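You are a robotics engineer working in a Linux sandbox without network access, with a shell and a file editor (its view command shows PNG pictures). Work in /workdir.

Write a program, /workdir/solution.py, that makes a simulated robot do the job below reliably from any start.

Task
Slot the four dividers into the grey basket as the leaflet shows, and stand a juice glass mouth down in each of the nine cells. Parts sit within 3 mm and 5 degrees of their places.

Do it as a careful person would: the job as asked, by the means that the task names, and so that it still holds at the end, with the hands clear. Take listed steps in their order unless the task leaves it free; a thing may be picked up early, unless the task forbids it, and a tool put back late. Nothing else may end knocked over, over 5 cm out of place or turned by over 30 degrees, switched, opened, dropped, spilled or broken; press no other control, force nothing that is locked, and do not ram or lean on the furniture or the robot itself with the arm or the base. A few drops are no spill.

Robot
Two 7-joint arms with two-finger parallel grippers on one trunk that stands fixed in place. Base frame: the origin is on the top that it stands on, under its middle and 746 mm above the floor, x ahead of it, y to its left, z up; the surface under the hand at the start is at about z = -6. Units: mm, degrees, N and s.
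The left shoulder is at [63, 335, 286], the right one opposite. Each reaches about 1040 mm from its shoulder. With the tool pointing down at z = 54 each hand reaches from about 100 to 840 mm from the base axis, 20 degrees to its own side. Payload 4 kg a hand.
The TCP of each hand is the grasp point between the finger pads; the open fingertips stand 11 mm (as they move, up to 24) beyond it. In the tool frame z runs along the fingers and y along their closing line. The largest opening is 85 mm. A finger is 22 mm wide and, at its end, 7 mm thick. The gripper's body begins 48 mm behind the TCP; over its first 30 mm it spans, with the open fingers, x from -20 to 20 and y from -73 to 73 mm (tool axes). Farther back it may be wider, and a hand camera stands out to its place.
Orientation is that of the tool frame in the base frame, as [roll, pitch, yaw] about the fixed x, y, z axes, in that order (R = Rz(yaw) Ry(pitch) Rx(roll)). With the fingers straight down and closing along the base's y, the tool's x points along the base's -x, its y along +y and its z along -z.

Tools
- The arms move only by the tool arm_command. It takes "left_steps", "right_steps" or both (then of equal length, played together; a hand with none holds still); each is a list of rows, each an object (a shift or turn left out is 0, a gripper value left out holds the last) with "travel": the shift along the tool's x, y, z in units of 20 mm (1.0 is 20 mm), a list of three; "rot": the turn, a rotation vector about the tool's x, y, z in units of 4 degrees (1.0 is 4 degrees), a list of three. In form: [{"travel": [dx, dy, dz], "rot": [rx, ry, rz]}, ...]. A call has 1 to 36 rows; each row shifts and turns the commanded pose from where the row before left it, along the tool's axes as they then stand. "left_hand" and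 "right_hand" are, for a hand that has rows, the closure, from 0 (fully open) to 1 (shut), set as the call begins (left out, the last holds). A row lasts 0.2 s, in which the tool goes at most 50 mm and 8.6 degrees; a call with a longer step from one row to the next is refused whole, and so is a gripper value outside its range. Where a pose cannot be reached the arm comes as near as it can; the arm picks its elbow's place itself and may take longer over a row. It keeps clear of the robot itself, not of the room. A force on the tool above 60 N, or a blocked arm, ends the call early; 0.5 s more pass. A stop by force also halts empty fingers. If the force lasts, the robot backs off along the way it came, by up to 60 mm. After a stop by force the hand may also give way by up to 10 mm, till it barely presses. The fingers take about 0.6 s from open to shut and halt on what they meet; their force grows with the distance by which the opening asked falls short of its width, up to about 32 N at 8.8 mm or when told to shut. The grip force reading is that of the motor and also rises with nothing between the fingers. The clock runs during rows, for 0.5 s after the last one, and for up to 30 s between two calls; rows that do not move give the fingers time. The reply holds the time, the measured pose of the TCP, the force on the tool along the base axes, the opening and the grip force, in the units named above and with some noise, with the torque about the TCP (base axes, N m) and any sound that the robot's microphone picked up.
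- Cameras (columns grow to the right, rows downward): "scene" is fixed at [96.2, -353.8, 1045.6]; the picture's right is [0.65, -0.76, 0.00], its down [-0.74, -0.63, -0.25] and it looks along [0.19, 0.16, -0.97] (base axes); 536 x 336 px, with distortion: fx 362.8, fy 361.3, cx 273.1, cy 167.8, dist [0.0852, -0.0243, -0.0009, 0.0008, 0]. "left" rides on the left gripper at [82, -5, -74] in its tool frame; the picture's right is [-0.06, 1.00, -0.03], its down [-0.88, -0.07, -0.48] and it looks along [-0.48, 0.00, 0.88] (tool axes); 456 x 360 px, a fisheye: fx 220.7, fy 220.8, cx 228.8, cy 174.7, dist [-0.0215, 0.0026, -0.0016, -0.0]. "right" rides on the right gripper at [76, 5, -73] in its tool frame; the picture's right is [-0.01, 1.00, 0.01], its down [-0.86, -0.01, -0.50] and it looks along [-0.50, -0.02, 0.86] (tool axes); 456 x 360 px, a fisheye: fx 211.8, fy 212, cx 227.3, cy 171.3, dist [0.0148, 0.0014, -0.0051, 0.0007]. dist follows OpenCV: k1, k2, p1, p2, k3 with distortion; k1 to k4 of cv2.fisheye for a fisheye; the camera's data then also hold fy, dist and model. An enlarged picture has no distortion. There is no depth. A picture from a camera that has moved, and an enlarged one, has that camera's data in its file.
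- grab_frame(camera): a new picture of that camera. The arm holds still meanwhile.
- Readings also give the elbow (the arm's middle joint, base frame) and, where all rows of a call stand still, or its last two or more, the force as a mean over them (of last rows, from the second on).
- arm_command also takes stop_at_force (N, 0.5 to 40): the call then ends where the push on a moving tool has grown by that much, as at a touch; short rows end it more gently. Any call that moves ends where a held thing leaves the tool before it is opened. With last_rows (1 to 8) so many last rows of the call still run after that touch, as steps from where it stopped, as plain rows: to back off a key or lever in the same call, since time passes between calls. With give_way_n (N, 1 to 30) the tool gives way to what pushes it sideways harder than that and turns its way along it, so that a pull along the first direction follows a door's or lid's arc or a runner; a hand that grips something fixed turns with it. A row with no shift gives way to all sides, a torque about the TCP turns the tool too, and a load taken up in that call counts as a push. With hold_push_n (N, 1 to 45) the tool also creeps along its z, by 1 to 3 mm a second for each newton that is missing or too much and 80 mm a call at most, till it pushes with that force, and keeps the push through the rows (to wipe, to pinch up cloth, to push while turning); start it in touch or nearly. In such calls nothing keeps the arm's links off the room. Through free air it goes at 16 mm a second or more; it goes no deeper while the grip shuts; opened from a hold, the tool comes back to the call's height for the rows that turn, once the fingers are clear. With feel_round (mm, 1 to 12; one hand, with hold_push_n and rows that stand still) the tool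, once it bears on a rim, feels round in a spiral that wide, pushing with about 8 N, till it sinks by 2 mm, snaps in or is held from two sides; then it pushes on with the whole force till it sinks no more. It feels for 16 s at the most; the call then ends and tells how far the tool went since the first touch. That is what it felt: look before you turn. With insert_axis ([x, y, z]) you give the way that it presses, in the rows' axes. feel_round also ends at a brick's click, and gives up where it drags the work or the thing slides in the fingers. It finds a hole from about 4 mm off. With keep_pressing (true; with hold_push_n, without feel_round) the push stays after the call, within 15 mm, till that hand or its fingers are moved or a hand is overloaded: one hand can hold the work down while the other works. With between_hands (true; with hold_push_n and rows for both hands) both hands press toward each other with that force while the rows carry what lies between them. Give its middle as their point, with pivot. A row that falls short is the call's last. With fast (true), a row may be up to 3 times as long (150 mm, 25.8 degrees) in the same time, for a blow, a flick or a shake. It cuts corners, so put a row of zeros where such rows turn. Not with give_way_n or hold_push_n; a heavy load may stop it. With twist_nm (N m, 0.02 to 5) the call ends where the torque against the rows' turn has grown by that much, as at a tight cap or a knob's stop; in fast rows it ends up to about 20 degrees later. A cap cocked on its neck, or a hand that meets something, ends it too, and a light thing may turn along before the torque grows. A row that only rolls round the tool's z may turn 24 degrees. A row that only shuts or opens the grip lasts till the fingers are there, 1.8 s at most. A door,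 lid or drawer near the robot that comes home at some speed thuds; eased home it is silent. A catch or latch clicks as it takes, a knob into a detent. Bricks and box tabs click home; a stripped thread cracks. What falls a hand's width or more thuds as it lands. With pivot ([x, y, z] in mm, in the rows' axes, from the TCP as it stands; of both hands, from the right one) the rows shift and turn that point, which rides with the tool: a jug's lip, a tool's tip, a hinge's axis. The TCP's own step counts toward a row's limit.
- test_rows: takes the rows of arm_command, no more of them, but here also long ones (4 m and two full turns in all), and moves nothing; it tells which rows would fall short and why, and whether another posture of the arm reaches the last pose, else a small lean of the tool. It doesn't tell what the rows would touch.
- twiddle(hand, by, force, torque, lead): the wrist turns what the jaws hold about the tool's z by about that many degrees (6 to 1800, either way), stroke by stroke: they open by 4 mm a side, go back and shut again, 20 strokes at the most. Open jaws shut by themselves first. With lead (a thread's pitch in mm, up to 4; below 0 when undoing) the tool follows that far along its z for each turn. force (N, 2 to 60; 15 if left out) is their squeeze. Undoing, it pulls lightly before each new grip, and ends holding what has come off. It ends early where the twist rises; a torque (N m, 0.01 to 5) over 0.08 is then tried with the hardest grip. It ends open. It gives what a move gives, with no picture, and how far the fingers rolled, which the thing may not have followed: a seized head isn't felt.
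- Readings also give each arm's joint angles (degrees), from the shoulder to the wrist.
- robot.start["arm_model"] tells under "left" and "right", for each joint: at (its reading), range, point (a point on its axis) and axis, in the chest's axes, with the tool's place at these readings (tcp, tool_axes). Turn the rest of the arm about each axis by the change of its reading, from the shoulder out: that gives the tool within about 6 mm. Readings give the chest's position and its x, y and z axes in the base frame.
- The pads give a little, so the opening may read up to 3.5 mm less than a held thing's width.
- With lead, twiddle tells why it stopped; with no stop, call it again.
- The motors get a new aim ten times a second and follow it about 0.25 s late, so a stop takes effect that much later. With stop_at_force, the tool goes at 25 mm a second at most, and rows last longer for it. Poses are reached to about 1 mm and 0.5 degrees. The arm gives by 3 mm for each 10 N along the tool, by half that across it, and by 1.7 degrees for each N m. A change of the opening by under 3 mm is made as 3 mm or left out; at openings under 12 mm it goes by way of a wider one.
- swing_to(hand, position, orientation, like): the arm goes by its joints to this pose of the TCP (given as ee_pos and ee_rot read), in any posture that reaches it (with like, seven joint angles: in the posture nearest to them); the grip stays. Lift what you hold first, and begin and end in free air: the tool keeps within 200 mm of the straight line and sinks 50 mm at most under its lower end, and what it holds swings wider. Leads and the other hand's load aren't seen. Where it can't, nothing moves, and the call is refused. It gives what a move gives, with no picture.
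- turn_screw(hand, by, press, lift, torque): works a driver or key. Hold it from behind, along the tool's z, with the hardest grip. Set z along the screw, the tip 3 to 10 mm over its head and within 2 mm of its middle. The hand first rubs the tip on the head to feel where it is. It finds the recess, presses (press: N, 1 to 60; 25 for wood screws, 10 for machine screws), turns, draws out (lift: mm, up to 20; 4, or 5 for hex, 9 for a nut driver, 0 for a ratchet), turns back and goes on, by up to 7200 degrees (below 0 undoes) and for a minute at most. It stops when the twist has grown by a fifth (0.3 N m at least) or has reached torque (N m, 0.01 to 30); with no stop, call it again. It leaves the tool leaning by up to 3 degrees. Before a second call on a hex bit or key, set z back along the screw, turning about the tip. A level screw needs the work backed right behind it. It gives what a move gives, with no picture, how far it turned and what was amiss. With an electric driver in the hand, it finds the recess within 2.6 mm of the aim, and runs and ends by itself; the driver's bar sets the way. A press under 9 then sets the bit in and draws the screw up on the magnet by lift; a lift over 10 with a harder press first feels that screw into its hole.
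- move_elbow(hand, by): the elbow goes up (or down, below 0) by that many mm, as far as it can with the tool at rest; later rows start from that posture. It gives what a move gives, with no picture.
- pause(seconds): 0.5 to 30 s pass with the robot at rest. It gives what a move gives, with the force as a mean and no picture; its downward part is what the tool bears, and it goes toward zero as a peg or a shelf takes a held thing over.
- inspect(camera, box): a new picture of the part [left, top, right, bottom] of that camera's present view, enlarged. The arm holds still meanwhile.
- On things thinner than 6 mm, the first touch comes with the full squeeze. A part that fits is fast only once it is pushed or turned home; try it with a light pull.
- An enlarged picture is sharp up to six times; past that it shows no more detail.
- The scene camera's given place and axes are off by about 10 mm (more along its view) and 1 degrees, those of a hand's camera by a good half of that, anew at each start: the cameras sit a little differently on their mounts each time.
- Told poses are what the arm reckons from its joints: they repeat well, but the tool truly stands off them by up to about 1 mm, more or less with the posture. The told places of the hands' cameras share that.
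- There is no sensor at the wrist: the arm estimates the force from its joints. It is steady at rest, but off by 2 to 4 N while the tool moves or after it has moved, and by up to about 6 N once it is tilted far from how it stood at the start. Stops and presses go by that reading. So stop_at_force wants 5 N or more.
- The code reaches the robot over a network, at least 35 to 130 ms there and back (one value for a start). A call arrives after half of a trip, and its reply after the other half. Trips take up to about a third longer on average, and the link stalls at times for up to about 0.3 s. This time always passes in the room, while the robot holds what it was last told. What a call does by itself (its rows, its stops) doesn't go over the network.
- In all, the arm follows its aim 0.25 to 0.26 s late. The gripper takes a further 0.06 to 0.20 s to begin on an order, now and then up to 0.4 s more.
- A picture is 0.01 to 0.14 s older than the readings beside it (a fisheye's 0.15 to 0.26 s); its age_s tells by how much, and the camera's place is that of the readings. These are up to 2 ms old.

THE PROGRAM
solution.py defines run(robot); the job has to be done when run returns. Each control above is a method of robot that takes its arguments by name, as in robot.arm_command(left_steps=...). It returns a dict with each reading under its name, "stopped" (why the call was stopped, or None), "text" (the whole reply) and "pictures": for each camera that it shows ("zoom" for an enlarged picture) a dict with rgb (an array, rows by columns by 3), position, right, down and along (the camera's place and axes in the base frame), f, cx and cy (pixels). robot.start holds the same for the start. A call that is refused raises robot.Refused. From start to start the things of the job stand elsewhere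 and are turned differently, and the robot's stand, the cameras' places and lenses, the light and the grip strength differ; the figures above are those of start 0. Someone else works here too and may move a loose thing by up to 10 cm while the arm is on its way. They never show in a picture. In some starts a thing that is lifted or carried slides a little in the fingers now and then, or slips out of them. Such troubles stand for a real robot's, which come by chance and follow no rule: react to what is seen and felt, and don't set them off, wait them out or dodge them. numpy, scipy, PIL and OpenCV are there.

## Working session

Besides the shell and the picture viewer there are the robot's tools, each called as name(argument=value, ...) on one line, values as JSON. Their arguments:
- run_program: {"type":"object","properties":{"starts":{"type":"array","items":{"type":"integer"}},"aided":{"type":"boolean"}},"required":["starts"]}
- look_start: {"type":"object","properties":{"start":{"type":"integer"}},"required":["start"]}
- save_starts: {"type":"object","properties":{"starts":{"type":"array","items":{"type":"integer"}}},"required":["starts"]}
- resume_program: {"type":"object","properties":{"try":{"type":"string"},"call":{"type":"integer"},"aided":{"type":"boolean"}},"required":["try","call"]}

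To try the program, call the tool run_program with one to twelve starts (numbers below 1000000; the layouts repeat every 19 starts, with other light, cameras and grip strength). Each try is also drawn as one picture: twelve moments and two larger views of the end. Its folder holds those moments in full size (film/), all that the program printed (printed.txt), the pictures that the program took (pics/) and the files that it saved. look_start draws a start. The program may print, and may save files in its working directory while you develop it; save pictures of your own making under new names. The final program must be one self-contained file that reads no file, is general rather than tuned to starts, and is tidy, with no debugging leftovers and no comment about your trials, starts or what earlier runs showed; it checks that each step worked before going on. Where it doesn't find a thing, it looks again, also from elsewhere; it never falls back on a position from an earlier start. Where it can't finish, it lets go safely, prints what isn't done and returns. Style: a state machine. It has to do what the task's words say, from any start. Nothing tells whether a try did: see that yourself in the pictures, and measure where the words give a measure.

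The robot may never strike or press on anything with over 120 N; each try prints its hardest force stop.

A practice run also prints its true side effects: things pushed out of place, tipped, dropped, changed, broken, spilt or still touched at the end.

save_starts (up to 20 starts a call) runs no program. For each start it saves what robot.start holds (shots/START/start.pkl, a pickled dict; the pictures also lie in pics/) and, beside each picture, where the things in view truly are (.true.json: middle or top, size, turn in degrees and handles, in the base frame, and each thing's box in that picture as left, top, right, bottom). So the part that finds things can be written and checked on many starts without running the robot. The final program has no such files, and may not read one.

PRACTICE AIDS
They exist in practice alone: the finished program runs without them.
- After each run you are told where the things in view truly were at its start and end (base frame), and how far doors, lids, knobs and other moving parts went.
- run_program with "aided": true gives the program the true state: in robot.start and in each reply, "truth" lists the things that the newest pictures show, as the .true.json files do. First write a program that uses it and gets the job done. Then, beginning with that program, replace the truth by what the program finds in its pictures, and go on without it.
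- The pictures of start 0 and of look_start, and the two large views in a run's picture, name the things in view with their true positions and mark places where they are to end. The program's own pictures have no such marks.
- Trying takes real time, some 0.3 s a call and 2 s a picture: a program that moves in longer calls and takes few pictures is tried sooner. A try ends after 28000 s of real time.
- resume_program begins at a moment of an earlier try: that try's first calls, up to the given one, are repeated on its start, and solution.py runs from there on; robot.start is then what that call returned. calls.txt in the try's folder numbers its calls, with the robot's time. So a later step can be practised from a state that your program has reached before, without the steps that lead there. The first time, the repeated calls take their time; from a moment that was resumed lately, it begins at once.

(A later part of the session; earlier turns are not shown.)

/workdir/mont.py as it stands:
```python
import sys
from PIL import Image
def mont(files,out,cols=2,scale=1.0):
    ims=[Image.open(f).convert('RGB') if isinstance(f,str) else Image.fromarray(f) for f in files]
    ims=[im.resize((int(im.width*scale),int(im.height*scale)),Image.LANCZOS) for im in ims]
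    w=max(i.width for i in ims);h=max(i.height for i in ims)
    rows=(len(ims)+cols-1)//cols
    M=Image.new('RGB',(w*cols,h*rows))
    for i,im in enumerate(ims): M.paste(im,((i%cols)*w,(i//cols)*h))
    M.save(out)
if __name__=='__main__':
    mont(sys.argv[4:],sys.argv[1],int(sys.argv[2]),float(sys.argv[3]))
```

```bash
cd /workdir && cat parts/40_see.py
```

```text
# ---------------------------------------------------------------- pictures

FIELD_OF_VIEW = 60       # half angle within which a fisheye's picture is usable
PROFILE_STEP = 0.25      # dots between the samples across an outline
FINEST = 0.4             # mm: the shapes of the kit are known no better
SEAT_PLAY = np.array([10, 10, 10, 1, 1, 1])   # of a camera on its bracket: shifts and turns


class Camera:
    """A hand camera, with what was learnt of its seat on the hand and of its colour casts."""

    def __init__(self, arm):
        self.arm = arm
        self.seat = np.zeros(6)
        self.casts = {}

    def look(self, *details):
        """The whole view, and an enlarged one for each set of places in `details` that it shows."""
        robot, side = self.arm.robot, self.arm.side
        self.arm.glide(self.arm.aim)
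        views = [View(self, robot.grab_frame(camera=side)["pictures"][side])]
        for places in details:
            pixels = np.clip(views[0].project(places), 0, views[0].open.shape[::-1])
            if np.ptp(pixels, axis=0).min() > 20:
                box = [int(edge) for edge in (*pixels.min(0), *pixels.max(0))]
                views.append(View(self, robot.inspect(camera=side, box=box)["pictures"]["zoom"]))
        return views

    def move_over(self, place, twists, leans):
        """Take the camera to a place, with the hand twisted outward and leant by any of the given angles."""
        tools = [pointing_down(place, 180 + self.arm.outward * twist, lean) for twist in twists for lean in leans]
        self.arm.reach([tool.shifted(-tool.R @ CAMERA_PLACE) for tool in tools],
                       extra=[abs(lean - leans[0]) for _ in twists for lean in leans])


class View:
    """One picture of a hand camera."""

    def __init__(self, camera, picture):
        axes = np.transpose([picture["right"], picture["down"], picture["along"]])
        self.camera, self.tool = camera, camera.arm.pose
        self.told = Pose(np.array(picture["position"], float), Rotation.from_matrix(axes).as_matrix())
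        self.focal = np.array([picture["f"], picture.get("fy", picture["f"])])
        self.centre = np.array([picture["cx"], picture["cy"]]) - 0.25
        self.fisheye = picture.get("model") == "fisheye"
        self.lens = [*picture["dist"][3::-1], 1.0] if self.fisheye else None
        colours = cv2.GaussianBlur(np.float32(picture["rgb"]), (0, 0), 0.6) + 12
        self.open = self.unhidden(camera.arm, colours.shape[1::-1])
        self.shade = colours.mean(2)
        warm, cold = colours @ np.float32([2 / 3, 1 / 3, 0]), colours[..., 2]
        cold = cold * camera.casts.setdefault(self.fisheye, np.median((warm / cold)[self.open]))
        self.warmth, self.tint = np.log(warm / cold), warm - cold

    def grain(self):
        """Per pixel, the cosine and sine of twice the direction across edges, damped where there is only noise."""
        dy, dx = np.gradient([self.shade, self.tint], axis=(1, 2))
        xx, yy, xy = (cv2.GaussianBlur(a.sum(0), (0, 0), 0.9) for a in (dx * dx, dy * dy, dx * dy))
        return np.array([xx - yy, 2 * xy]) / (xx + yy + 2 * np.percentile((xx + yy)[self.open], 30) + 0.1)

    @property
    def pose(self):
        return self.told.nudged(self.camera.seat)

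    def project(self, points, pose=None):
        local = (pose or self.pose).inverse() @ points
        angle = np.minimum(np.arctan2(length(local[..., :2]), local[..., 2]), 1.3)
        radius = angle * np.polyval(self.lens, angle ** 2) if self.fisheye else np.tan(angle)
        return self.centre + self.focal * unit(local[..., :2]) * radius[..., None]

    def unhidden(self, arm, size):
        """The pixels that show neither this hand nor the other arm."""
        flat = (np.indices(size).T - self.centre) / self.focal
        radius = length(flat)[..., None]
        angle = radius / np.polyval(self.lens, np.minimum(radius, 1.2) ** 2) if self.fisheye else np.arctan(radius)
        rays = np.concatenate([unit(flat) * np.sin(angle), np.cos(angle)], 2)
        hidden = np.degrees(angle[..., 0]) > FIELD_OF_VIEW
        eye = self.tool.inverse() @ self.pose
        tool_rays = rays @ eye.R.T
        for x in (-13, -4, 5, 15):
            _, y, z = np.moveaxis(eye.p + tool_rays * (x - eye.p[0]) / np.minimum(tool_rays[..., :1], -1e-3), 2, 0)
            beside, behind = abs(y) - arm.width / 2, fingertip(arm.width) + 3 - z
            inner, outer = -2.5 - arm.width / 85 * np.maximum(behind - 45, 0), 12 + 2.5 * np.maximum(behind - 26, 0)
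            hidden |= (behind > 0) & (beside > inner) & (beside < outer) | (z < -49)
        centres, radii, _ = arm.other.balls(arm.other.joints[None])
        for centre, radius in zip(self.pose.inverse() @ centres[0], radii + 10):
            hidden |= rays @ centre > np.sqrt(max(centre @ centre - radius ** 2, 0))
        return ~hidden

    def sample(self, layer, pixels):
        """A layer's values at the pixels; zero outside the picture."""
        return ndimage.map_coordinates(np.float32(layer), [pixels[..., 1], pixels[..., 0]], order=1)

    def contrast(self, layer, pixels):
        """The slope of a layer along profiles, as a share of the brightness about there."""
        brightness = ndimage.maximum_filter1d(self.sample(self.shade, pixels), int(12 / PROFILE_STEP))
        return slope(self.sample(layer, pixels)) / (brightness + 10)

    def shows(self, pixels):
        return self.sample(self.open, pixels) > 0.99


# ---------------------------------------------------------------- the kit

def saturate(strength, half):
    strength = np.maximum(strength, 0)
    return strength / (strength + half)


def slope(profiles):
    return np.gradient(ndimage.gaussian_filter1d(profiles, 0.5 / PROFILE_STEP), PROFILE_STEP, axis=1)


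def hold(kind, lean, depth, back=0.0):
    """The tool's pose in a thing's frame, with the fingers reaching `depth` down, `back` from its middle."""
    tips = pointing_down([lean * depth / 90 - back, 0, FINGER_WIDTH / 2 * np.sin(np.radians(lean)) - depth], 0, lean)
    return tips.shifted(-fingertip(kind.width) * tips.R[:, 2])


class Basket:
    """The frame of each kind of thing lies in the middle of its top, with z up. `scale` is the kit's size."""
    name = "basket"
    faint = 0.02

    def __init__(self, scale):
        self.scale, self.half, self.height, self.wall = scale, 100 * scale, 54 * scale, 4 * scale

    def outline(self, eye):
        """Points of the outline as seen from `eye`, the directions along it, and those out of the thing."""
        outward = np.repeat([heading(yaw) for yaw in (0, 90, 180, 270)], 30, 0)
        along = np.cross(UP, outward)
        points = self.half * (outward + along * np.tile(np.linspace(-0.92, 0.92, 30), 4)[:, None])
        sharp = abs(((eye - points) * outward).sum(1) - 15) > 20
        return points[sharp], along[sharp], outward[sharp]

    def edges(self, view, pixels):
        """How strong an edge of this kind is at each sample of profiles that run outward."""
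        return abs(view.contrast(view.shade, pixels))

    def likeness(self, view, pixels, px_per_mm):
        """The rim shows as two edges, a wall's thickness apart, with none beyond them."""
        inward = unit(pixels[:, :1] - pixels[:, -1:]) * (self.wall * px_per_mm)[:, None, None]
        inner, outer, beyond = (view.contrast(view.shade, pixels + k * inward) for k in (1, 0, -1))
        return (saturate(inner, 0.03) + saturate(np.maximum(outer, -outer / 3), 0.03) - saturate(abs(beyond), 0.03)) / 2

    def gap(self, points):
        """How far points in the thing's frame are beside or above it."""
        return np.maximum(abs(points[..., :2]).max(-1) - self.half, points[..., 2])


class Divider:
    faint = 0.025
    play = (10, 6, 4, 0, 0, 3)

    def __init__(self, name, scale, warmths):
        self.name, self.warmths = name, warmths
        self.half, self.width, self.height, self.chamfer = 94 * scale, 2.8 * scale, 48 * scale, 2 * scale
        self.turns, self.opening, self.widths = (0, 180), 22, (1.6, 7)
        self.balls = scale * np.array([[x, 0, -24, 26] for x in (-75, -25, 25, 75)])
        self.holds = [(abs(lean - 12) / 2, hold(self, lean, 24)) for lean in (0, 12, 24, 33, 42)]
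        self.holds += [(19 + lean / 2, hold(self, lean, 24, 63 * scale)) for lean in (24, 33, 42)]

    def details(self, pose):
        """The places that are worth enlarging: the end on the camera's side, and the other one."""
        return [corners(pose @ level([x, 0, 0]), 22, self.height) for x in (self.half - 8, 8 - self.half)]

    def colour(self, warmth):
        return np.clip((warmth - self.warmths[0]) / (self.warmths[1] - self.warmths[0]), 0, 1)

    def outline(self, eye):
        halves, axes, pieces = np.array([self.half, self.width / 2, self.height / 2]), np.eye(3), []
        for along, count in enumerate((24, 8, 6)):
            across = np.delete(axes, along, 0)
            for signs in itertools.product((-1, 1), repeat=2):
                faces = across * np.array(signs)[:, None]
                middle = faces.sum(0) * (halves - self.chamfer * UP * (along == 1)) - UP * halves
                if np.prod(faces @ (eye - middle)) < 0:
                    spread = np.linspace(-1, 1, count + 2)[1:-1, None] * axes[along] * (halves - 0.5)
                    pieces.append(np.broadcast_arrays(middle + spread, axes[along], faces.sum(0)))
        return np.concatenate(pieces, 1)

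    def edges(self, view, pixels):
        ends = ndimage.morphological_gradient(self.colour(view.sample(view.warmth, pixels)), (1, int(4 / PROFILE_STEP) + 1))
        return -np.sign(self.warmths[1]) * view.contrast(view.tint, pixels) * ends

    def likeness(self, view, pixels, px_per_mm):
        return saturate(self.edges(view, pixels), 0.06)

    def gap(self, points):
        return np.maximum((abs(points[..., :2]) - [self.half, self.width / 2]).max(-1), points[..., 2])


class Glass:
    name = "juice glass"
    faint = 0.01
    play = (7, 7, 5, 0, 0, 0)

    def __init__(self, scale):
        self.top, self.half, self.height = 21 * scale, 26 * scale, 79 * scale
        self.taper = (self.half - self.top) / self.height
        self.width = 45 * scale
        self.turns, self.opening, self.widths = np.arange(0, 360, 22.5), self.width + 13, (self.width - 7, self.width + 5)
        self.balls = scale * np.array([[0, 0, -20, 27], [0, 0, -55, 27]])
        self.holds = [(0.6 * lean, hold(self, lean, 32 * scale - 7)) for lean in (0, 12, 24, 34)]

    def details(self, pose):
        return [corners(pose, self.half + 10, self.height)]

    def outline(self, eye):
        toward = np.arctan2(eye[1], eye[0])
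        facing = np.arccos(np.clip((self.top - self.taper * eye[2]) / max(length(eye[:2]), 1e-6), -1, 1))
        around = np.linspace(-np.pi, np.pi, 40, endpoint=False) + np.pi / 40
        depths = np.where(abs(around) < facing, self.height, 0)
        flank = np.linspace(0, self.height, int(min(30 * length(eye[:2]) / length(eye), 14) * np.sin(facing)) + 2)[1:-1]
        around = toward + np.concatenate([around, np.repeat([-facing, facing], len(flank))])
        depths = np.concatenate([depths, flank, flank])[:, None]
        outward = np.column_stack([np.cos(around), np.sin(around), 0 * around])
        along = np.vstack([np.cross(UP, outward[:40]), UP - self.taper * outward[40:]])
        ends = np.select([depths == 0, depths == self.height], [1, -1]) * UP
        return outward * (self.top + self.taper * depths) - UP * depths, along, outward + ends

    def edges(self, view, pixels):
        return np.hypot(view.contrast(view.shade, pixels), view.contrast(view.tint, pixels))

    def likeness(self, view, pixels, px_per_mm):
        """Glass is faint, so what counts is that an edge runs the right way."""
        x, y = unit(pixels[:, -1:] - pixels[:, :1]).transpose(2, 0, 1)
        edges = self.edges(view, pixels)
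        crest = edges / (ndimage.maximum_filter1d(edges, int(5 / PROFILE_STEP)) + 1e-6)
        return crest * (view.sample(view.grain[0], pixels) * (x * x - y * y) + view.sample(view.grain[1], pixels) * 2 * x * y)

    def gap(self, points):
        return np.maximum(length(points[..., :2]) - self.top + self.taper * points[..., 2], points[..., 2])


# ---------------------------------------------------------------- matching outlines

class Trace:
    """The part of a thing's outline that one view shows, with profiles across it.

    Offsets from the outline count in dots: pixels, or in a close view as many as make up `FINEST` mm.
    """

    def __init__(self, kind, pose, view):
        self.kind, self.view, eye = kind, view, view.pose
        points, along, outward = kind.outline(pose.inverse() @ eye.p)
        pixels, ahead, beyond = view.project(pose @ np.array([points, points + along, points + outward]), eye)
        normals = unit(ahead - pixels) @ [[0, -1], [1, 0]]
        growth = ((beyond - pixels) * normals).sum(1)
        shown = view.shows(pixels)
        self.share = shown.mean()
        self.dot = max(1.0, FINEST * view.focal[0] / length(pose.p - eye.p))
        self.points, self.pixels, self.px_per_mm = points[shown], pixels[shown], abs(growth[shown])
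        self.normals = (normals * np.sign(growth)[:, None])[shown]

    def profiles(self, reach):
        offsets = self.dot * np.arange(-reach, reach + PROFILE_STEP / 2, PROFILE_STEP)
        return self.pixels[:, None] + self.normals[:, None] * offsets[:, None]

    def offsets(self, places, eye=None):
        """How far outward the outline's points show when they are at these places."""
        return ((self.view.project(places, eye) - self.pixels) * self.normals).sum(-1) / self.dot

    def nearest_edges(self, reach):
        """Per point, the offset of the strongest edge within reach; NaN where there is none."""
        strength = self.kind.edges(self.view, self.profiles(reach + 1))[:, 4:-4]
        best = np.clip(strength.argmax(1), 1, strength.shape[1] - 2)
        before, peak, after = (strength[np.arange(len(best)), best + k] for k in (-1, 0, 1))
        fine = best + (after - before) / np.maximum(4 * peak - 2 * before - 2 * after, 1e-9)
        return np.where((peak > self.kind.faint) & (peak >= np.maximum(before, after)), fine * PROFILE_STEP - reach, np.nan)


@dataclass(frozen=True)
class Thing:
    """A thing as it was seen: how well its outline fits (0 to 1), and how many outlines' worth was in view."""
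    kind: object
    pose: Pose
    fit: float = 0.0
    shown: float = 0.0

    def gap(self, points):
        return self.kind.gap(self.pose.inverse() @ points)


def scan(kind, pose, views, span, near=None):
    """The best of a grid of poses within `span` (shifts and turns in the thing's frame) of `pose`.

    The pictures are read along profiles through the outline at `near`, if that is given.
    """
    traces = [trace for trace in (Trace(kind, near or pose, view) for view in views) if len(trace.points)]
    if not traces:
        return Thing(kind, pose)
    moves = np.diag(span)[np.flatnonzero(span)]
    moved = [pose, *(pose.nudged(move / 10) for move in moves)]
    offsets = np.hstack([trace.offsets(np.array([m @ trace.points for m in moved])) for trace in traces])
    effects = 10 * (offsets[1:] - offsets[0])
    reach = np.ceil((abs(offsets[0]) + abs(effects).sum(0)).max()) + 2
    likeness = np.vstack([kind.likeness(trace.view, trace.profiles(reach), trace.px_per_mm) for trace in traces])
    counts = np.ceil(abs(effects).max(1) / 0.8)
    coarseness = max(1, (np.prod(2 * counts + 1) / 1e5) ** (1 / len(moves)))
    counts = np.ceil(counts / coarseness)
    likeness = ndimage.maximum_filter1d(likeness, 2 * int((0.8 * coarseness - 0.5) / PROFILE_STEP) + 1)
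    grid = np.stack(np.meshgrid(*(np.arange(-n, n + 1) / n for n in counts)), -1).reshape(-1, len(moves))
    columns = np.rint((offsets[0] + grid @ effects + reach) / PROFILE_STEP).astype(int)
    scores = likeness[np.arange(len(likeness)), columns].mean(1) - 0.005 * (grid ** 2).sum(1)
    return Thing(kind, pose.nudged(grid[scores.argmax()] @ moves), scores.max(), sum(trace.share for trace in traces))


def match(kind, pose, views, span):
    """Fit a thing's outline to the views, within about `span` of `pose`."""
    span = np.array(span, float)
    moves = np.diag(span / 4)[np.flatnonzero(span)]
    pose = scan(kind, pose, views, span, near=scan(kind, pose, views, span).pose).pose
    pose = scan(kind, pose, views, span / 4).pose
    traces = [trace for trace in (Trace(kind, pose, view) for view in views) if len(trace.points)]
    if not traces:
        return Thing(kind, pose)
    edges = np.concatenate([trace.nearest_edges(2) for trace in traces])
    eyes = [trace.view.pose for trace in traces]

    def misses(x):
        moved = pose.nudged(x @ moves)
        offsets = np.concatenate([trace.offsets(moved @ trace.points, eye) for trace, eye in zip(traces, eyes)])
        return np.concatenate([x / 4, (offsets - edges)[np.isfinite(edges)]])

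    best = least_squares(misses, np.zeros(len(moves)), bounds=(-1, 1), loss="cauchy", f_scale=0.5, xtol=1e-3, ftol=1e-4)
    fit = (abs(best.fun[len(moves):]) < 1).sum() / len(edges)
    return Thing(kind, pose.nudged(best.x @ moves), fit, sum(trace.share for trace in traces))
```

```bash
cd /workdir && cat parts/45_find.py
```

```text
# ---------------------------------------------------------------- searching the bench

WORK_DEPTH = 540         # the basket stands wholly before this x, where the hands work under the shelves


def bench_grid(step, z):
    x, y = np.meshgrid(np.arange(60, 660, step), np.arange(-750, 750, step), indexing="ij")
    return np.stack([x, y, np.full(x.shape, z)], -1)


def chart(views, grids, layer):
    """The mean of a picture layer over the views that show each place of the grids."""
    total, shown = 0, 0
    for view in views:
        pixels = view.project(np.array(grids))
        total += view.sample(layer(view) * view.open, pixels).sum(0)
        shown += view.sample(view.open, pixels).sum(0)
    return total / np.maximum(shown, len(grids))


def footprints(kind, values, grid, yaws, border):
    """Poses, best first, at which the values are high within a thing's footprint and low in a border round it."""
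    step = grid[1, 0, 0] - grid[0, 0, 0]
    count = int((1.42 * kind.half + border[1]) / step)
    patch = np.moveaxis(np.mgrid[-count:count + 1, -count:count + 1, -1:0], 0, -1)[:, :, 0] * step
    scores = []
    for yaw in yaws:
        gap = kind.gap(patch @ turn(UP, yaw))
        inside, around = gap < step / 2, (gap > border[0]) & (gap < border[1])
        weights = np.float32(inside / inside.sum() - around / around.sum())
        scores.append(cv2.filter2D(np.float32(values), -1, weights, borderType=cv2.BORDER_CONSTANT))
    scores = np.array(scores)
    peaks = np.argwhere((scores > 0.15) & (scores == ndimage.maximum_filter(scores, 9, mode="wrap")))
    return [level(grid[i, j], yaws[k]) for k, i, j in peaks[np.argsort(-scores[tuple(peaks.T)])]]


def latticework(view):
    """How much each pixel looks like a part of something grey and dark that is full of small holes."""
    darkest, lightest = ndimage.minimum_filter(view.shade, 5), ndimage.maximum_filter(view.shade, 5)
    dark, busy = 1 - darkest / np.percentile(view.shade[view.open], 60), 0.92 - darkest / lightest
    return np.clip(3 * dark, 0, 1) * np.clip(8 * busy, 0, 1) * (abs(ndimage.uniform_filter(view.warmth, 7)) < 0.3)


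def spot_basket(views, kind, z):
    """The basket is the one large square of latticework. Its frame's x points away from the robot."""
    grid = bench_grid(5, z)
    lattice = chart(views, [grid], latticework) * (grid[..., 0] < WORK_DEPTH)
    found = footprints(kind, lattice, grid, range(-45, 45, 3), (5, 25))
    if not found:
        raise Trouble("the basket is not in view")
    return found[0]


def calibrate(shots, guess):
    """Find the cameras' seats from their shots of the basket, each a whole and an enlarged view; gives the basket."""
    cameras = list(dict.fromkeys(views[0].camera for views in shots))
    kind = Basket(1.0)
    x = np.concatenate([guess.p, [guess.yaw, kind.half], *(camera.seat for camera in cameras)])
    starts = [spot_basket(views[:1], kind, guess.p[2]) for views in shots]
    starts = [match(kind, level(start.p, guess.yaw + wrap(start.yaw - guess.yaw, 90)), views[:1], [16, 16, 36, 0, 0, 7]).pose
              for start, views in zip(starts, shots)]
    for tolerance in (4.0, 1.5, 1.0):
        traces = [Trace(kind, match(kind, match(kind, start, views[-1:], [6, 6, 10, 0, 0, 2]).pose, views[-1:],
                                    [1, 1, 2, 1.5, 1.5, 0.5]).pose, views[-1]) for start, views in zip(starts, shots)]
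        edges = np.concatenate([trace.nearest_edges(2) for trace in traces])

        def misses(x):
            seats = dict(zip(cameras, x[5:].reshape(-1, 6)))
            offsets = [trace.offsets(level(x[:3], x[3]) @ (trace.points * x[4] / trace.kind.half),
                                     trace.view.told.nudged(seats[trace.view.camera])) for trace in traces]
            return np.concatenate([(np.concatenate(offsets) - edges)[np.isfinite(edges)],
                                   *(seat / SEAT_PLAY for seat in seats.values())])

        best = least_squares(misses, x, loss="cauchy", f_scale=tolerance, x_scale="jac")
        x = best.x
        for camera, seat in zip(cameras, x[5:].reshape(-1, 6)):
            camera.seat = seat
        kind, starts = Basket(x[4] / 100), [level(x[:3], x[3])] * len(shots)
    return Thing(kind, starts[0], (abs(best.fun[:5 - len(x)]) < 2).sum() / len(edges), len(shots))


def spot_trays(views, z):
    """The middles of the two largest patches of warm colour."""
    grid = bench_grid(10, z)
    beige = ndimage.gaussian_filter(chart(views, [grid], lambda view: view.warmth > 0.12), 9, mode="constant")
    peaks = np.argwhere((beige > 0.1) & (beige == ndimage.maximum_filter(beige, 25)))
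    return [grid[i, j] for i, j in peaks[np.argsort(-beige[tuple(peaks.T)])][:2]]


def find_dividers(views, kind, z):
    """Upright dividers, with their tops at height z, show their colour all the way up in every view."""
    grid = bench_grid(2.5, z)
    colour = chart(views, [grid - depth * kind.height * UP for depth in (0.1, 0.35, 0.65, 0.85)],
                   lambda view: ndimage.maximum_filter(kind.colour(view.warmth), 3))
    found = []
    for pose in footprints(kind, colour ** 3, grid, range(0, 180, 2), (7, 15))[:60]:
        if all(thing.gap(pose.p) > 12 for thing in found):
            found.append(match(kind, pose, views, [25, 5, 0, 0, 0, 3]))
    return [thing for thing in found if thing.fit > 0.5 and thing.shown > 1.2]


def find_glasses(views, kind, z):
    """Glasses, with their bases at height z, show the same outline in every view."""
    grid = bench_grid(16, z).reshape(-1, 3)
    grid = grid[np.all([view.shows(view.project(grid - kind.height / 2 * UP)) for view in views], 0)]
    candidates = sorted((scan(kind, level(place), views, [9, 9, 0, 0, 0, 0]) for place in grid), key=lambda thing: -thing.fit)
    found = []
    for thing in candidates:
        if thing.fit > 0.15 and all(other.gap(thing.pose.p) > kind.half for other in found):
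            closer = scan(kind, thing.pose, views, [4, 4, 3, 0, 0, 0])
            fitted = match(kind, closer.pose, views, [2, 2, 0, 0, 0, 0])
            if closer.fit * fitted.fit > GT and fitted.shown > 1:
                found.append(replace(fitted, fit=closer.fit * fitted.fit))
    return found
GT=0.2
```

```bash
cd /workdir && cat parts/50_job.py; cat dev/dbg2.py
```

```text
# ---------------------------------------------------------------- the job

CELL_PITCH = 63.5        # at the kit's nominal size
TRAY_FLOOR = 4           # above the bench
HOVER = 65               # how far over a thing's place the hand stands to look at it
CLOSE_ENOUGH = 2.3       # a thing that is seen farther from its place is set again
MOST_TROUBLES = 16


class State(Enum):
    SURVEY = auto()
    CALIBRATE = auto()
    CHOOSE = auto()
    SEARCH = auto()
    APPROACH = auto()
    CONFIRM = auto()
    GRASP = auto()
    CARRY = auto()
    ALIGN = auto()
    INSERT = auto()
    VERIFY = auto()
    INSPECT = auto()
    RECOVER = auto()
    RETIRE = auto()
    DONE = auto()


@dataclass(eq=False)
class Slot:
    """Where one part belongs, in the basket's frame."""
    name: str
    kind: object
    pose: Pose
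    filled: bool = False


def leaflet(scale):
    """The slots in the leaflet's order: blue dividers from side to side, yellow ones across them, then the rows."""
    blue, yellow = Divider("long divider", scale, (-0.1, -0.4)), Divider("cross divider", scale, (0.45, 0.8))
    glass, pitch = Glass(scale), CELL_PITCH * scale
    return [Slot("far long divider", blue, level([pitch / 2, 0, 0], 90)),
            Slot("near long divider", blue, level([-pitch / 2, 0, 0], 90)),
            Slot("right cross divider", yellow, level([0, -pitch / 2, 0])),
            Slot("left cross divider", yellow, level([0, pitch / 2, 0])),
            *(Slot(f"{row} {column} glass", glass, level([i * pitch, j * pitch, glass.height - blue.height]))
              for i, row in ((1, "far"), (0, "middle"), (-1, "near"))
              for j, column in ((-1, "right"), (0, "centre"), (1, "left")))]


class Job:
    """The state machine. Each state is a method that gives the next state, or raises Trouble."""

    def __init__(self, robot):
        self.robot, self.room = robot, Room()
        self.arms = left, right = Arm(robot, "left", self.room), Arm(robot, "right", self.room)
        left.other, right.other = right, left
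        self.cameras = {arm: Camera(arm) for arm in self.arms}
        self.troubles = 0
        self.basket = None
        self.slots = []
        self.loose = []          # the parts that were seen outside their slots
        self.unsearched = []     # places to look for more, the likeliest first
        self.arm = left          # the arm at work, ...
        self.slot = None         # ... the slot that it is filling, ...
        self.part = None         # ... the part for that, where it stood, turned to face the hand's camera, ...
        self.hold = None         # ... the tool's pose in that part's frame, ...
        self.seat = None         # ... and that frame's place in the basket's

    def run(self):
        state = State.SURVEY
        while state is not State.DONE:
            try:
                state = getattr(self, state.name.lower())()
            except (Trouble, self.robot.Refused) as trouble:
                print(f"{state.name.lower()}: {trouble}")
                self.troubles += 1
                if state is State.RETIRE:
                    break
                state = State.RECOVER if self.troubles < MOST_TROUBLES else State.RETIRE
        missing = [slot.name for slot in self.slots if not slot.filled] if self.slots else ["all parts"]
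        print("Not done: " + ", ".join(missing) if missing else "Done: all dividers and glasses are in their places.")

    # What the states share.

    @property
    def bench(self):
        return self.basket.pose.p[2] - self.basket.kind.height

    @property
    def carry_height(self):
        return self.bench + 160 + 0.7 * self.slot.kind.height

    def arm_for(self, place):
        return self.arms[0] if place[1] > 0 else self.arms[1]

    def overlook(self, arm, place, height, half):
        """Views of a place from two sides above it."""
        views, camera = [], self.cameras[arm]
        for side in (1, -1):
            arm.rise()
            camera.move_over(place + height * UP + side * 55 * heading(125 + 70 * self.troubles),
                             range(-30, 300, 15), (20, 30, 10))
            views += camera.look(corners(level(place), half))
        return views

    def crowding(self, tools, things):
        """Per tool pose, a cost for how near the open fingers come to the things."""
        points = np.array([tool @ finger_points(self.slot.kind.opening) for tool in tools])
        gaps = np.min([np.full(len(tools), 10.0), *(thing.gap(points).min(1) for thing in things)], 0)
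        return 3 * (10 - gaps) + 150 * (gaps < 2)

    def neighbours(self):
        """The parts in the basket that stand as high as the one for the present slot."""
        return [Thing(slot.kind, self.basket.pose @ slot.pose) for slot in self.slots
                if slot.filled and slot.kind is self.slot.kind]

    def seats(self):
        """The ways round in which the part may sit in its slot."""
        return [self.slot.pose @ level([0, 0, 0], yaw) for yaw in self.slot.kind.turns]

    def plans(self, arm, part):
        """Ways for an arm to take a part to the slot, as (cost, arm, the part's frame, hold, posture over it)."""
        frames = [level(part.pose.p, part.pose.yaw + yaw) for yaw in part.kind.turns]
        around = [self.basket, *self.neighbours(), *(thing for thing in self.loose if thing is not part)]
        trespass = length((part.pose.p - arm.other.kinematics.shoulder)[:2]) < 300
        for awkwardness, hold in part.kind.holds:
            grasps = [frame @ hold for frame in frames]
            releases = [self.basket.pose @ seat @ hold for seat in self.seats()]
            costs, postures = arm.options(grasps, self.carry_height)
            end_costs, ends = arm.options(releases, self.carry_height)
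            end_costs += self.crowding(releases, self.neighbours())[:, None]
            costs += (end_costs.ravel() + arm.effort(postures[:, :, None], ends.reshape(-1, 7))).min(2)
            costs += 0.3 * arm.effort(postures, arm.joints) + self.crowding(grasps, around)[:, None]
            costs += awkwardness + 20 * (arm is not self.arm) + 60 * trespass
            for k, (row, choices) in enumerate(zip(costs.reshape(-1, len(SWIVELS)), postures.reshape(-1, len(SWIVELS), 7))):
                if np.isfinite(row.min()):
                    yield row.min(), arm, frames[k // 2], hold, choices[row.argmin()]

    def holding(self):
        return len(self.arm.load) > 0 and self.slot.kind.widths[0] < self.arm.width < self.slot.kind.widths[1]

    def check_hold(self):
        if not self.holding():
            raise Trouble(f"the {self.slot.kind.name} is not in the fingers")

    def let_go(self):
        self.arm.grip(self.slot.kind.opening - 2)
        self.arm.load = NO_LOAD
        self.arm.glide(self.arm.aim.raised(HOVER), step=15)
        self.arm.grip(WIDE_OPEN)

    def put_back(self):
        """Stand the held part where it was taken from."""
        grasp = self.part.pose @ self.hold
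        self.arm.rise(step=10)
        self.arm.reach([grasp], self.carry_height)
        self.arm.glide(grasp.raised(-6), step=4, touch=10)
        self.let_go()

    def see_basket(self, views, span=(6, 6, 5, 0, 0, 2)):
        basket = match(self.basket.kind, self.basket.pose, views, span)
        if basket.fit < 0.35:
            raise Trouble("the basket is not where it was")
        self.basket = basket

    def judge(self, slot, views):
        """Note whether the views show the slot's part in its place. One that is near it counts as loose."""
        place = self.basket.pose @ slot.pose
        seen = match(slot.kind, place, views, [5, 5, 0, 0, 0, 0])
        slot.filled = True
        return seen

    # The states.

    def survey(self):
        """Find the basket roughly."""
        views = []
        for arm in sorted(self.arms, key=lambda arm: arm.outward * arm.pose.p[1]):
            place = [235, arm.outward * (110 + 70 * (self.troubles % 4)), 300]
            arm.reach([pointing_down(place, 180 + arm.outward * twist) for twist in (0, 15, 45)], extra=[0, 0, 30])
            views += self.cameras[arm].look()
        kind = Basket(1.0)
        self.basket = Thing(kind, spot_basket(views, kind, kind.height / 2).raised(kind.height / 2))
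        self.room.middle = self.basket.pose.p
        return State.CALIBRATE

    def calibrate(self):
        """Measure the basket, and how the cameras sit on the hands, from many sides."""
        shots, guess = [], self.basket.pose
        for arm in self.arms:
            for twist, lean, height in ((0, 0, 230), (0, 35, 300), (90, 35, 230), (90, 5, 180), (180, 15, 210)):
                place = guess.p + height * UP + (35 - 2.2 * lean) * heading(180 + arm.outward * twist)
                try:
                    self.cameras[arm].move_over(place, (twist, twist + 15, twist - 15), (lean,))
                except Trouble:
                    continue
                shots.append(self.cameras[arm].look(corners(guess, 125 if shots else 140)))
                if len(shots) == 1:
                    guess = spot_basket(shots[0][:1], self.basket.kind, guess.p[2])
            if sum(views[0].camera.arm is arm for views in shots) < 3:
                raise Trouble(f"the {arm.side} camera gets too few views of the basket")
        self.arm = self.arms[-1]
        self.basket = calibrate(shots, guess)
        if self.basket.fit < 0.6 or abs(self.basket.kind.scale - 1) > 0.15:
            raise Trouble("the views of the basket disagree")
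        self.slots = leaflet(self.basket.kind.scale)
        self.unsearched = spot_trays([views[0] for views in shots], self.bench)
        self.unsearched.sort(key=lambda place: -place[1] * self.arm.outward)
        self.unsearched += [np.array([x, self.basket.pose.p[1] + y, self.bench])
                            for y in (300, -300, 150, -150, 420, -420) for x in (400, 220)]
        return State.CHOOSE

    def choose(self):
        """Take up the first slot that is still empty."""
        self.slot = next((slot for slot in self.slots if not slot.filled), None)
        if self.slot is None:
            return State.INSPECT
        if any(thing.kind is self.slot.kind for thing in self.loose):
            return State.APPROACH
        return State.SEARCH if self.unsearched else State.RETIRE

    def search(self):
        """Look for loose parts at the next likely place."""
        place = self.unsearched.pop(0) * [1, 1, 0] + self.bench * UP
        self.arm = self.arm_for(place)
        views = self.overlook(self.arm, place, 320, 190)
        found = []
        for kind in dict.fromkeys(slot.kind for slot in self.slots if not slot.filled):
            finder = find_glasses if isinstance(kind, Glass) else find_dividers
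            found += finder(views, kind, self.bench + TRAY_FLOOR + kind.height)
        found = [thing for thing in found if self.basket.gap(thing.pose.p * [1, 1, 0]) > 0]
        self.loose = found + [old for old in self.loose if all(length(old.pose.p - new.pose.p) > 25 for new in found)]
        return State.CHOOSE

    def approach(self):
        """Take the better arm over a loose part, in a posture from which it can also reach the slot."""
        for part in sorted(self.loose, key=lambda thing: (self.basket.gap(thing.pose.p * [1, 1, 0]) > 0, -thing.pose.p[0])):
            if part.kind is not self.slot.kind:
                continue
            plans = list(self.plans(self.arm, part))
            if all(plan[0] > 45 for plan in plans):
                plans += self.plans(self.arm.other, part)
            for _, self.arm, frame, self.hold, posture in sorted(plans, key=lambda plan: plan[0])[:8]:
                grasp = frame @ self.hold
                self.arm.rise()
                if self.arm.travel(posture, grasp.raised(self.carry_height - grasp.p[2])) and self.arm.can_glide(grasp):
                    self.loose = [thing for thing in self.loose if thing is not part]
                    self.part = replace(part, pose=frame)
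                    return State.CONFIRM
        raise Trouble(f"no arm finds a way to a {self.slot.kind.name}")

    def confirm(self):
        """See from close by that the part is still there, and exactly where."""
        kind, frame = self.part.kind, self.part.pose
        self.arm.glide((frame @ self.hold).raised(HOVER), opening=WIDE_OPEN)
        views = self.cameras[self.arm].look(*kind.details(frame))
        seen = match(kind, frame, views, kind.play)
        if seen.fit < 0.5:
            raise Trouble(f"the {kind.name} is not where it was")
        self.part = seen
        return State.GRASP

    def grasp(self):
        kind, grasp = self.part.kind, self.part.pose @ self.hold
        self.arm.glide(grasp.raised(35), opening=kind.opening)
        if self.arm.glide(grasp, step=5, touch=10):
            raise Trouble(f"the fingers met something beside the {kind.name}")
        shortfall = (self.arm.pose.p - grasp.p) @ self.part.pose.R
        self.hold = self.hold.shifted(shortfall * [1, 0, 1])
        self.arm.grip(0)
        self.arm.load = np.column_stack([self.hold.inverse() @ kind.balls[:, :3], kind.balls[:, 3]])
        self.check_hold()
        return State.CARRY

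    def carry(self):
        self.arm.glide(self.arm.aim.raised(25), step=8)
        self.arm.glide(self.arm.aim.raised(self.carry_height - self.arm.aim.p[2]))
        self.check_hold()
        seats = self.seats()
        releases = [self.basket.pose @ seat @ self.hold for seat in seats]
        self.seat = seats[self.arm.reach(releases, self.carry_height, self.crowding(releases, self.neighbours()))]
        self.check_hold()
        return State.ALIGN

    def align(self):
        """See the basket and the held part in the same pictures."""
        kind, place = self.slot.kind, self.basket.pose @ self.seat
        self.arm.glide((place @ self.hold).raised(self.basket.kind.height + 22))
        views = self.cameras[self.arm].look(corners(self.basket.pose, self.basket.kind.half + 10),
                                            kind.details(self.arm.pose @ self.hold.inverse())[0])
        self.see_basket(views)
        self.check_hold()
        held = self.arm.pose @ self.hold.inverse()
        seen = match(kind, held.raised(-5), views, [0, 3, 10, 0, 0, 0])
        return State.INSERT

    def insert(self):
        release = self.basket.pose @ self.seat @ self.hold
        depth = self.slot.kind.height - self.slot.pose.p[2]
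        self.arm.settle_on(release.raised(depth + 18))
        self.arm.glide(self.arm.aim.raised(-depth - 26), step=3, touch=8)
        self.check_hold()
        if self.arm.pose.p[2] - release.p[2] > 0.4 * depth:
            raise Trouble(f"the {self.slot.name} does not go in")
        self.let_go()
        self.part = None
        return State.VERIFY

    def verify(self):
        views = self.cameras[self.arm].look(corners(self.basket.pose, self.basket.kind.half + 10),
                                            *self.slot.kind.details(self.basket.pose @ self.seat))
        self.see_basket(views)
        self.judge(self.slot, views)
        return State.CHOOSE

    def inspect(self):
        """Look over the whole basket."""
        views = self.overlook(self.arm, self.basket.pose.p, 240, self.basket.kind.half + 25)
        self.see_basket(views)
        for slot in self.slots:
            if slot.filled:
                self.judge(slot, views)
        return State.RETIRE if all(slot.filled for slot in self.slots) else State.CHOOSE

    def recover(self):
        """Empty the hand, and see anew how things stand."""
        self.empty_hand()
        if self.part is not None:
            self.unsearched.insert(0, self.part.pose.p)
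            self.part = None
        return State.INSPECT if self.slots else State.SURVEY

    def empty_hand(self):
        if self.holding():
            self.put_back()
        elif self.part is not None:
            self.let_go()

    def retire(self):
        self.empty_hand()
        for arm in (self.arm, self.arm.other):
            arm.park()
        return State.DONE


def run(robot):
    Job(robot).run()

np.set_printoptions(suppress=True,precision=1,linewidth=200)
import pickle,time as _t,sys as _s
LOG=[];MATCH=[]
class Spy:
    def __init__(s,robot): s.r=robot;s.start=robot.start;s.Refused=robot.Refused;s.last=robot.start;s.f=open('trace.txt','w');s.n=0;s.tag='';s.truth=[]
    def __getattr__(s,name):
        def call(**kw):
            s.n+=1
            side=kw.get('hand') or kw.get('camera') or ('left' if 'left_steps' in kw else 'right')
            try: r=getattr(s.r,name)(**kw)
            except s.Refused as e:
                print(s.n,name,side,'REFUSED',e,np.array(kw.get('position',0)),np.array(kw.get('like',0)),file=s.f,flush=True);raise
            extra=[l[:110] for l in r['text'].split('\n') if not l.startswith(('left_','right_','time','chest','left joints','right joints','head pan','stops so far','taken','hardest'))]
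            if 'time' in r:
                s.last=r
                print(s.n,name[:5],side,'t',r['time'],np.array(r[side+'_ee_pos']),np.array(r[side+'_ee_rot']),'F',np.array(r[side+'_ft_force']),'w',r[side+'_grip_width'],*(['dq',np.abs(np.array(r[side+'_joint angles'])-kw['like']).max().round(),np.array(r[side+'_joint angles']).round().astype(int),np.array(r[side+'_elbow']).round().astype(int)] if name=='swing_to' else ['T',(np.array(r[side+'_ft_torque'])*100).astype(int)]),*extra,file=s.f,flush=True)
            elif r['pictures']:
                s.truth=r.get('truth') or (s.truth if name=='inspect' else [])
                LOG.append(dict(n=s.n,tag=s.tag,side=side,zoom=name=='inspect',read={k:v for k,v in s.last.items() if k.startswith(('left_','right_','time'))},pic=list(r['pictures'].values())[0],truth=r.get('truth')))
                print(s.n,'pic',len(LOG)-1,file=s.f,flush=True)
            else: print(s.n,name,side,*extra,file=s.f,flush=True)
            return r
        return call
def note(*a): print('   #',*a,file=SPY.f,flush=True)
_vi=View.__init__
def _v(s,*a): _vi(s,*a);s.ix=len(LOG)-1
View.__init__=_v
def _true(th,T):
    nm='glass basket' if th.kind.name=='basket' else th.kind.name
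    P=[level([*t['centre'][:2],t['foot_top_z'][1]],t['yaw']) for t in T or [] if t['name']==nm]
    if not P: return ''
    b=min(P,key=lambda b:length(b.p-th.pose.p));return 'err %s %.1f'%((th.pose.p-b.p)@th.pose.R,0 if 'juice' in nm else wrap(th.pose.yaw-b.yaw,90))
_match=match
def match(kind,pose,views,span,*a,**k):
    th=_match(kind,pose,views,span,*a,**k);who=_s._getframe(1).f_code.co_name
    if who not in('calibrate','find_glasses','find_dividers','find','<listcomp>'):
        note('MATCH',SPY.tag,who,kind.name.replace(' ','_'),'d',pose.inverse()@th.pose.p,Rotation.from_matrix(pose.R.T@th.pose.R).as_rotvec(degrees=True),'fit %.2f shown %.1f'%(th.fit,th.shown),_true(th,LOG[views[0].ix]['truth']))
        MATCH.append(dict(tag=SPY.tag,who=who,kind=kind.name,pose=(pose.p,pose.R),got=(th.pose.p,th.pose.R),fit=th.fit,views=[v.ix for v in views],span=list(span),basket=(JOB.basket.pose.p,JOB.basket.pose.R),slot=JOB.slots.index(JOB.slot) if JOB.slot else None))
    return th
def _wrap(name):
    f=getattr(Job,name)
    def g(s):
        SPY.tag=name;note('STATE',name,s.slot and s.slot.name,'cpu %.0f'%_t.process_time())
        try: r=f(s)
        except Trouble as e: note('TROUBLE',name,e,'high',s.seat and s.hold and round(s.arm.pose.p[2]-(s.basket.pose@s.seat@s.hold).p[2],1));print('call',SPY.n,end=' ');raise
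        if name=='calibrate':
            note('CAL scale %.3f fit %.2f'%(s.basket.kind.scale,s.basket.fit),[t['size'][0]/200 for t in SPY.truth if t['name']=='glass basket'],_true(s.basket,SPY.truth),*[c.seat for c in s.cameras.values()],'trays',*s.unsearched[:2])
        if name=='search': note('LOOSE',len(s.loose),*['%s %s f%.2f;'%(t.kind.name[0],t.pose.p.round().astype(int),t.fit) for t in s.loose])
        if name=='approach': note('PLAN',s.arm.side,s.part.pose.p,round(s.part.pose.yaw),'lean',round(np.degrees(np.arcsin(s.hold.R[2,0]))),s.hold.p)
        return r
    setattr(Job,name,g)
for _x in State:
    if _x.name!='DONE': _wrap(_x.name.lower())
_lg=Job.let_go
def _l(s):
    if SPY.tag=='insert': t=s.basket.pose@s.seat;note('SEAT',s.slot.name.replace(' ','_'),(s.arm.pose.p-(t@s.hold).p)@t.R)
    _lg(s)
Job.let_go=_l
def run(robot):
    global SPY,JOB
    SPY=Spy(robot);JOB=Job(SPY)
    try:
        JOB.run()
        if EXTRA: EXTRA(JOB)
    finally: pickle.dump(dict(start=robot.start,log=LOG,match=MATCH,seats={a.side:c.seat for a,c in JOB.cameras.items()},casts={a.side:c.casts for a,c in JOB.cameras.items()},scale=JOB.basket and JOB.basket.kind.scale),open('log.pkl','wb'))
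def EXTRA(j):
    a=j.arm;SPY.tag='leaflet';B=j.basket.pose.p
    try:
        a.reach([pointing_down([max(B[0]-60,230),B[1],260],180,-20)]);j.cameras[a].look(corners(level([B[0]+290,B[1],260]),190,260))
    except Trouble as e: pass
```

```bash
cd /workdir && cat dev/off.py dev/rp.py dev/ed.py dev/sm.py; ls runs; ls runs/010*
```

```text
import os;os.environ['OMP_NUM_THREADS']=os.environ['OPENBLAS_NUM_THREADS']='1'
import sys,pickle,glob,time;sys.path+=['.','dev']
from mont import mont
exec(compile(''.join(open(f).read() for f in sorted(glob.glob('parts/[1-5]*.py'))),'solution.py','exec'))
cv2.setNumThreads(1)
np.set_printoptions(suppress=True,precision=1,linewidth=200)
class Rb: pass
class Run:
    def __init__(s,d):
        s.d=d;D=s.D=pickle.load(open(d+'/log.pkl','rb'));s.L=D['log'];r=Rb();r.start=D['start'];s.J=Job(r)
        s.A={a.side:a for a in s.J.arms};s.C={a.side:c for a,c in s.J.cameras.items()}
        s.name=d.split('/')[-1].replace('_start','_')
        if 'seats' in D:
            for k,c in s.C.items(): c.seat=D['seats'][k];c.casts=dict(D['casts'][k])
            s.scale=D['scale'];s.M=D['match'];s.rescale(s.scale)
            for m in s.M:
                for k in('pose','got','basket'): m[k]=Pose(*m[k])
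    def rescale(s,sc): s.scale=sc;s.slots=leaflet(sc);s.K={x.kind.name:x.kind for x in s.slots};s.K['basket']=Basket(sc)
    def ix(s,tag,side=None): return [i for i,l in enumerate(s.L) if l['tag']==tag and side in(None,l['side']) and not l['zoom']]
    def view(s,i):
        l=s.L[i]
        for a in s.A.values(): a.read({**l['read'],'text':''})
        v=View(s.C[l['side']],l['pic']);v.rgb=l['pic']['rgb'];v.ix=i
        while s.L[i]['zoom']: i-=1
        v.truth=s.L[i]['truth'] or [];return v
    def shot(s,i):
        V=[s.view(i)]
        while i+len(V)<len(s.L) and s.L[i+len(V)]['zoom']: V.append(s.view(i+len(V)))
        return V
    def ms(s,tag,kind): return [m for m in s.M if m['tag']==tag and kind in m['kind']]
    def views(s,m): return [s.view(i) for i in m['views']]
def true(v,name): return [level([*t['centre'][:2],t['foot_top_z'][1]],t['yaw']) for t in v.truth if t['name']==name and t['tilt'] in(0,1,179,180)]
def nearest(v,name,p): return min(true(v,name),key=lambda b:length(b.p-p),default=None)
def runs(*ps): return (Run(d) for p in ps for d in sorted(glob.glob('runs/'+p)) if os.path.exists(d+'/log.pkl'))
def draw(v,things,z=1,mask=True):
    im=v.rgb.copy()
    if mask: im[v.open^ndimage.binary_erosion(v.open)]=(0,160,0)
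    im=cv2.resize(im,None,fx=z,fy=z,interpolation=cv2.INTER_CUBIC)
    for t in things:
        for p in Trace(t.kind,t.pose,v).pixels: cv2.circle(im,tuple(np.rint(((p+.5)*z-.5)*8).astype(int)),8,(255,0,0),-1,cv2.LINE_AA,3)
    return im
# rp.py tag kind verbose runs...
from off import *
tag,kind,verb=sys.argv[1:4];A=[]
for r in runs(*sys.argv[4:]):
    E=[]
    for m in r.ms(tag,kind):
        V=r.views(m);th=match(r.K[m["kind"]],m["pose"],[v for v in V if not v.fisheye],m['span']);b=nearest(V[0],'glass basket' if kind=='basket' else m['kind'],th.pose.p)
        if b is None: continue
        e=[*((th.pose.p-b.p)@th.pose.R),0 if 'juice' in kind else wrap(th.pose.yaw-b.yaw,90),100*th.fit];E.append(e)
        if verb=='1': print('  ',m['views'][0],np.array(e),'d',m['pose'].inverse()@th.pose.p)
    if E: print(r.name,len(E),'mean',np.mean(E,0),'std',np.std(E,0),'minfit %d'%np.min(E,0)[4])
class Ed:
    def __init__(s,f): s.f='/workdir/'+f;s.s=open(s.f).read()
    def __enter__(s): return s
    def __exit__(s,*a):
        if a[0] is None: open(s.f,'w').write(s.s)
    def r(s,a,b):
        assert a in s.s,'missing: '+a[:60];s.s=s.s.replace(a,b)
    def span(s,a,b,new):
        i=s.s.index(a);j=len(s.s) if b is None else s.s.index(b,i);s.s=s.s[:i]+new+s.s[j:]
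# sm.py run cols tag:kind:index ...  -> redoes and draws logged matches
from off import *
r=next(runs(sys.argv[1]));out=[]
for a in sys.argv[3:]:
    t,k,i=a.split(':');m=r.ms(t,k)[int(i)];V=r.views(m);th=match(r.K[m["kind"]],m["pose"],[v for v in V if not v.fisheye],m['span'])
    out+=[draw(v,[th]) for v in V];print(th.fit,m['pose'].inverse()@th.pose.p)
mont(out,'v.png',int(sys.argv[2]),1)
002_start3
003_start3
004_start3
005_start17
005_start3
006_start0
006_start1
006_start17
006_start3
007_start17
008_start0
008_start17
009_start20
009_start21
009_start22
009_start23
009_start24
009_start27
009_start28
009_start36
010_start20
010_start22
011_start22
runs/010_start20:
calls.txt
film
film.png
log.pkl
pics
printed.txt
solution.py
trace.txt

runs/010_start22:
calls.txt
film
film.png
log.pkl
pics
printed.txt
solution.py
trace.txt
```

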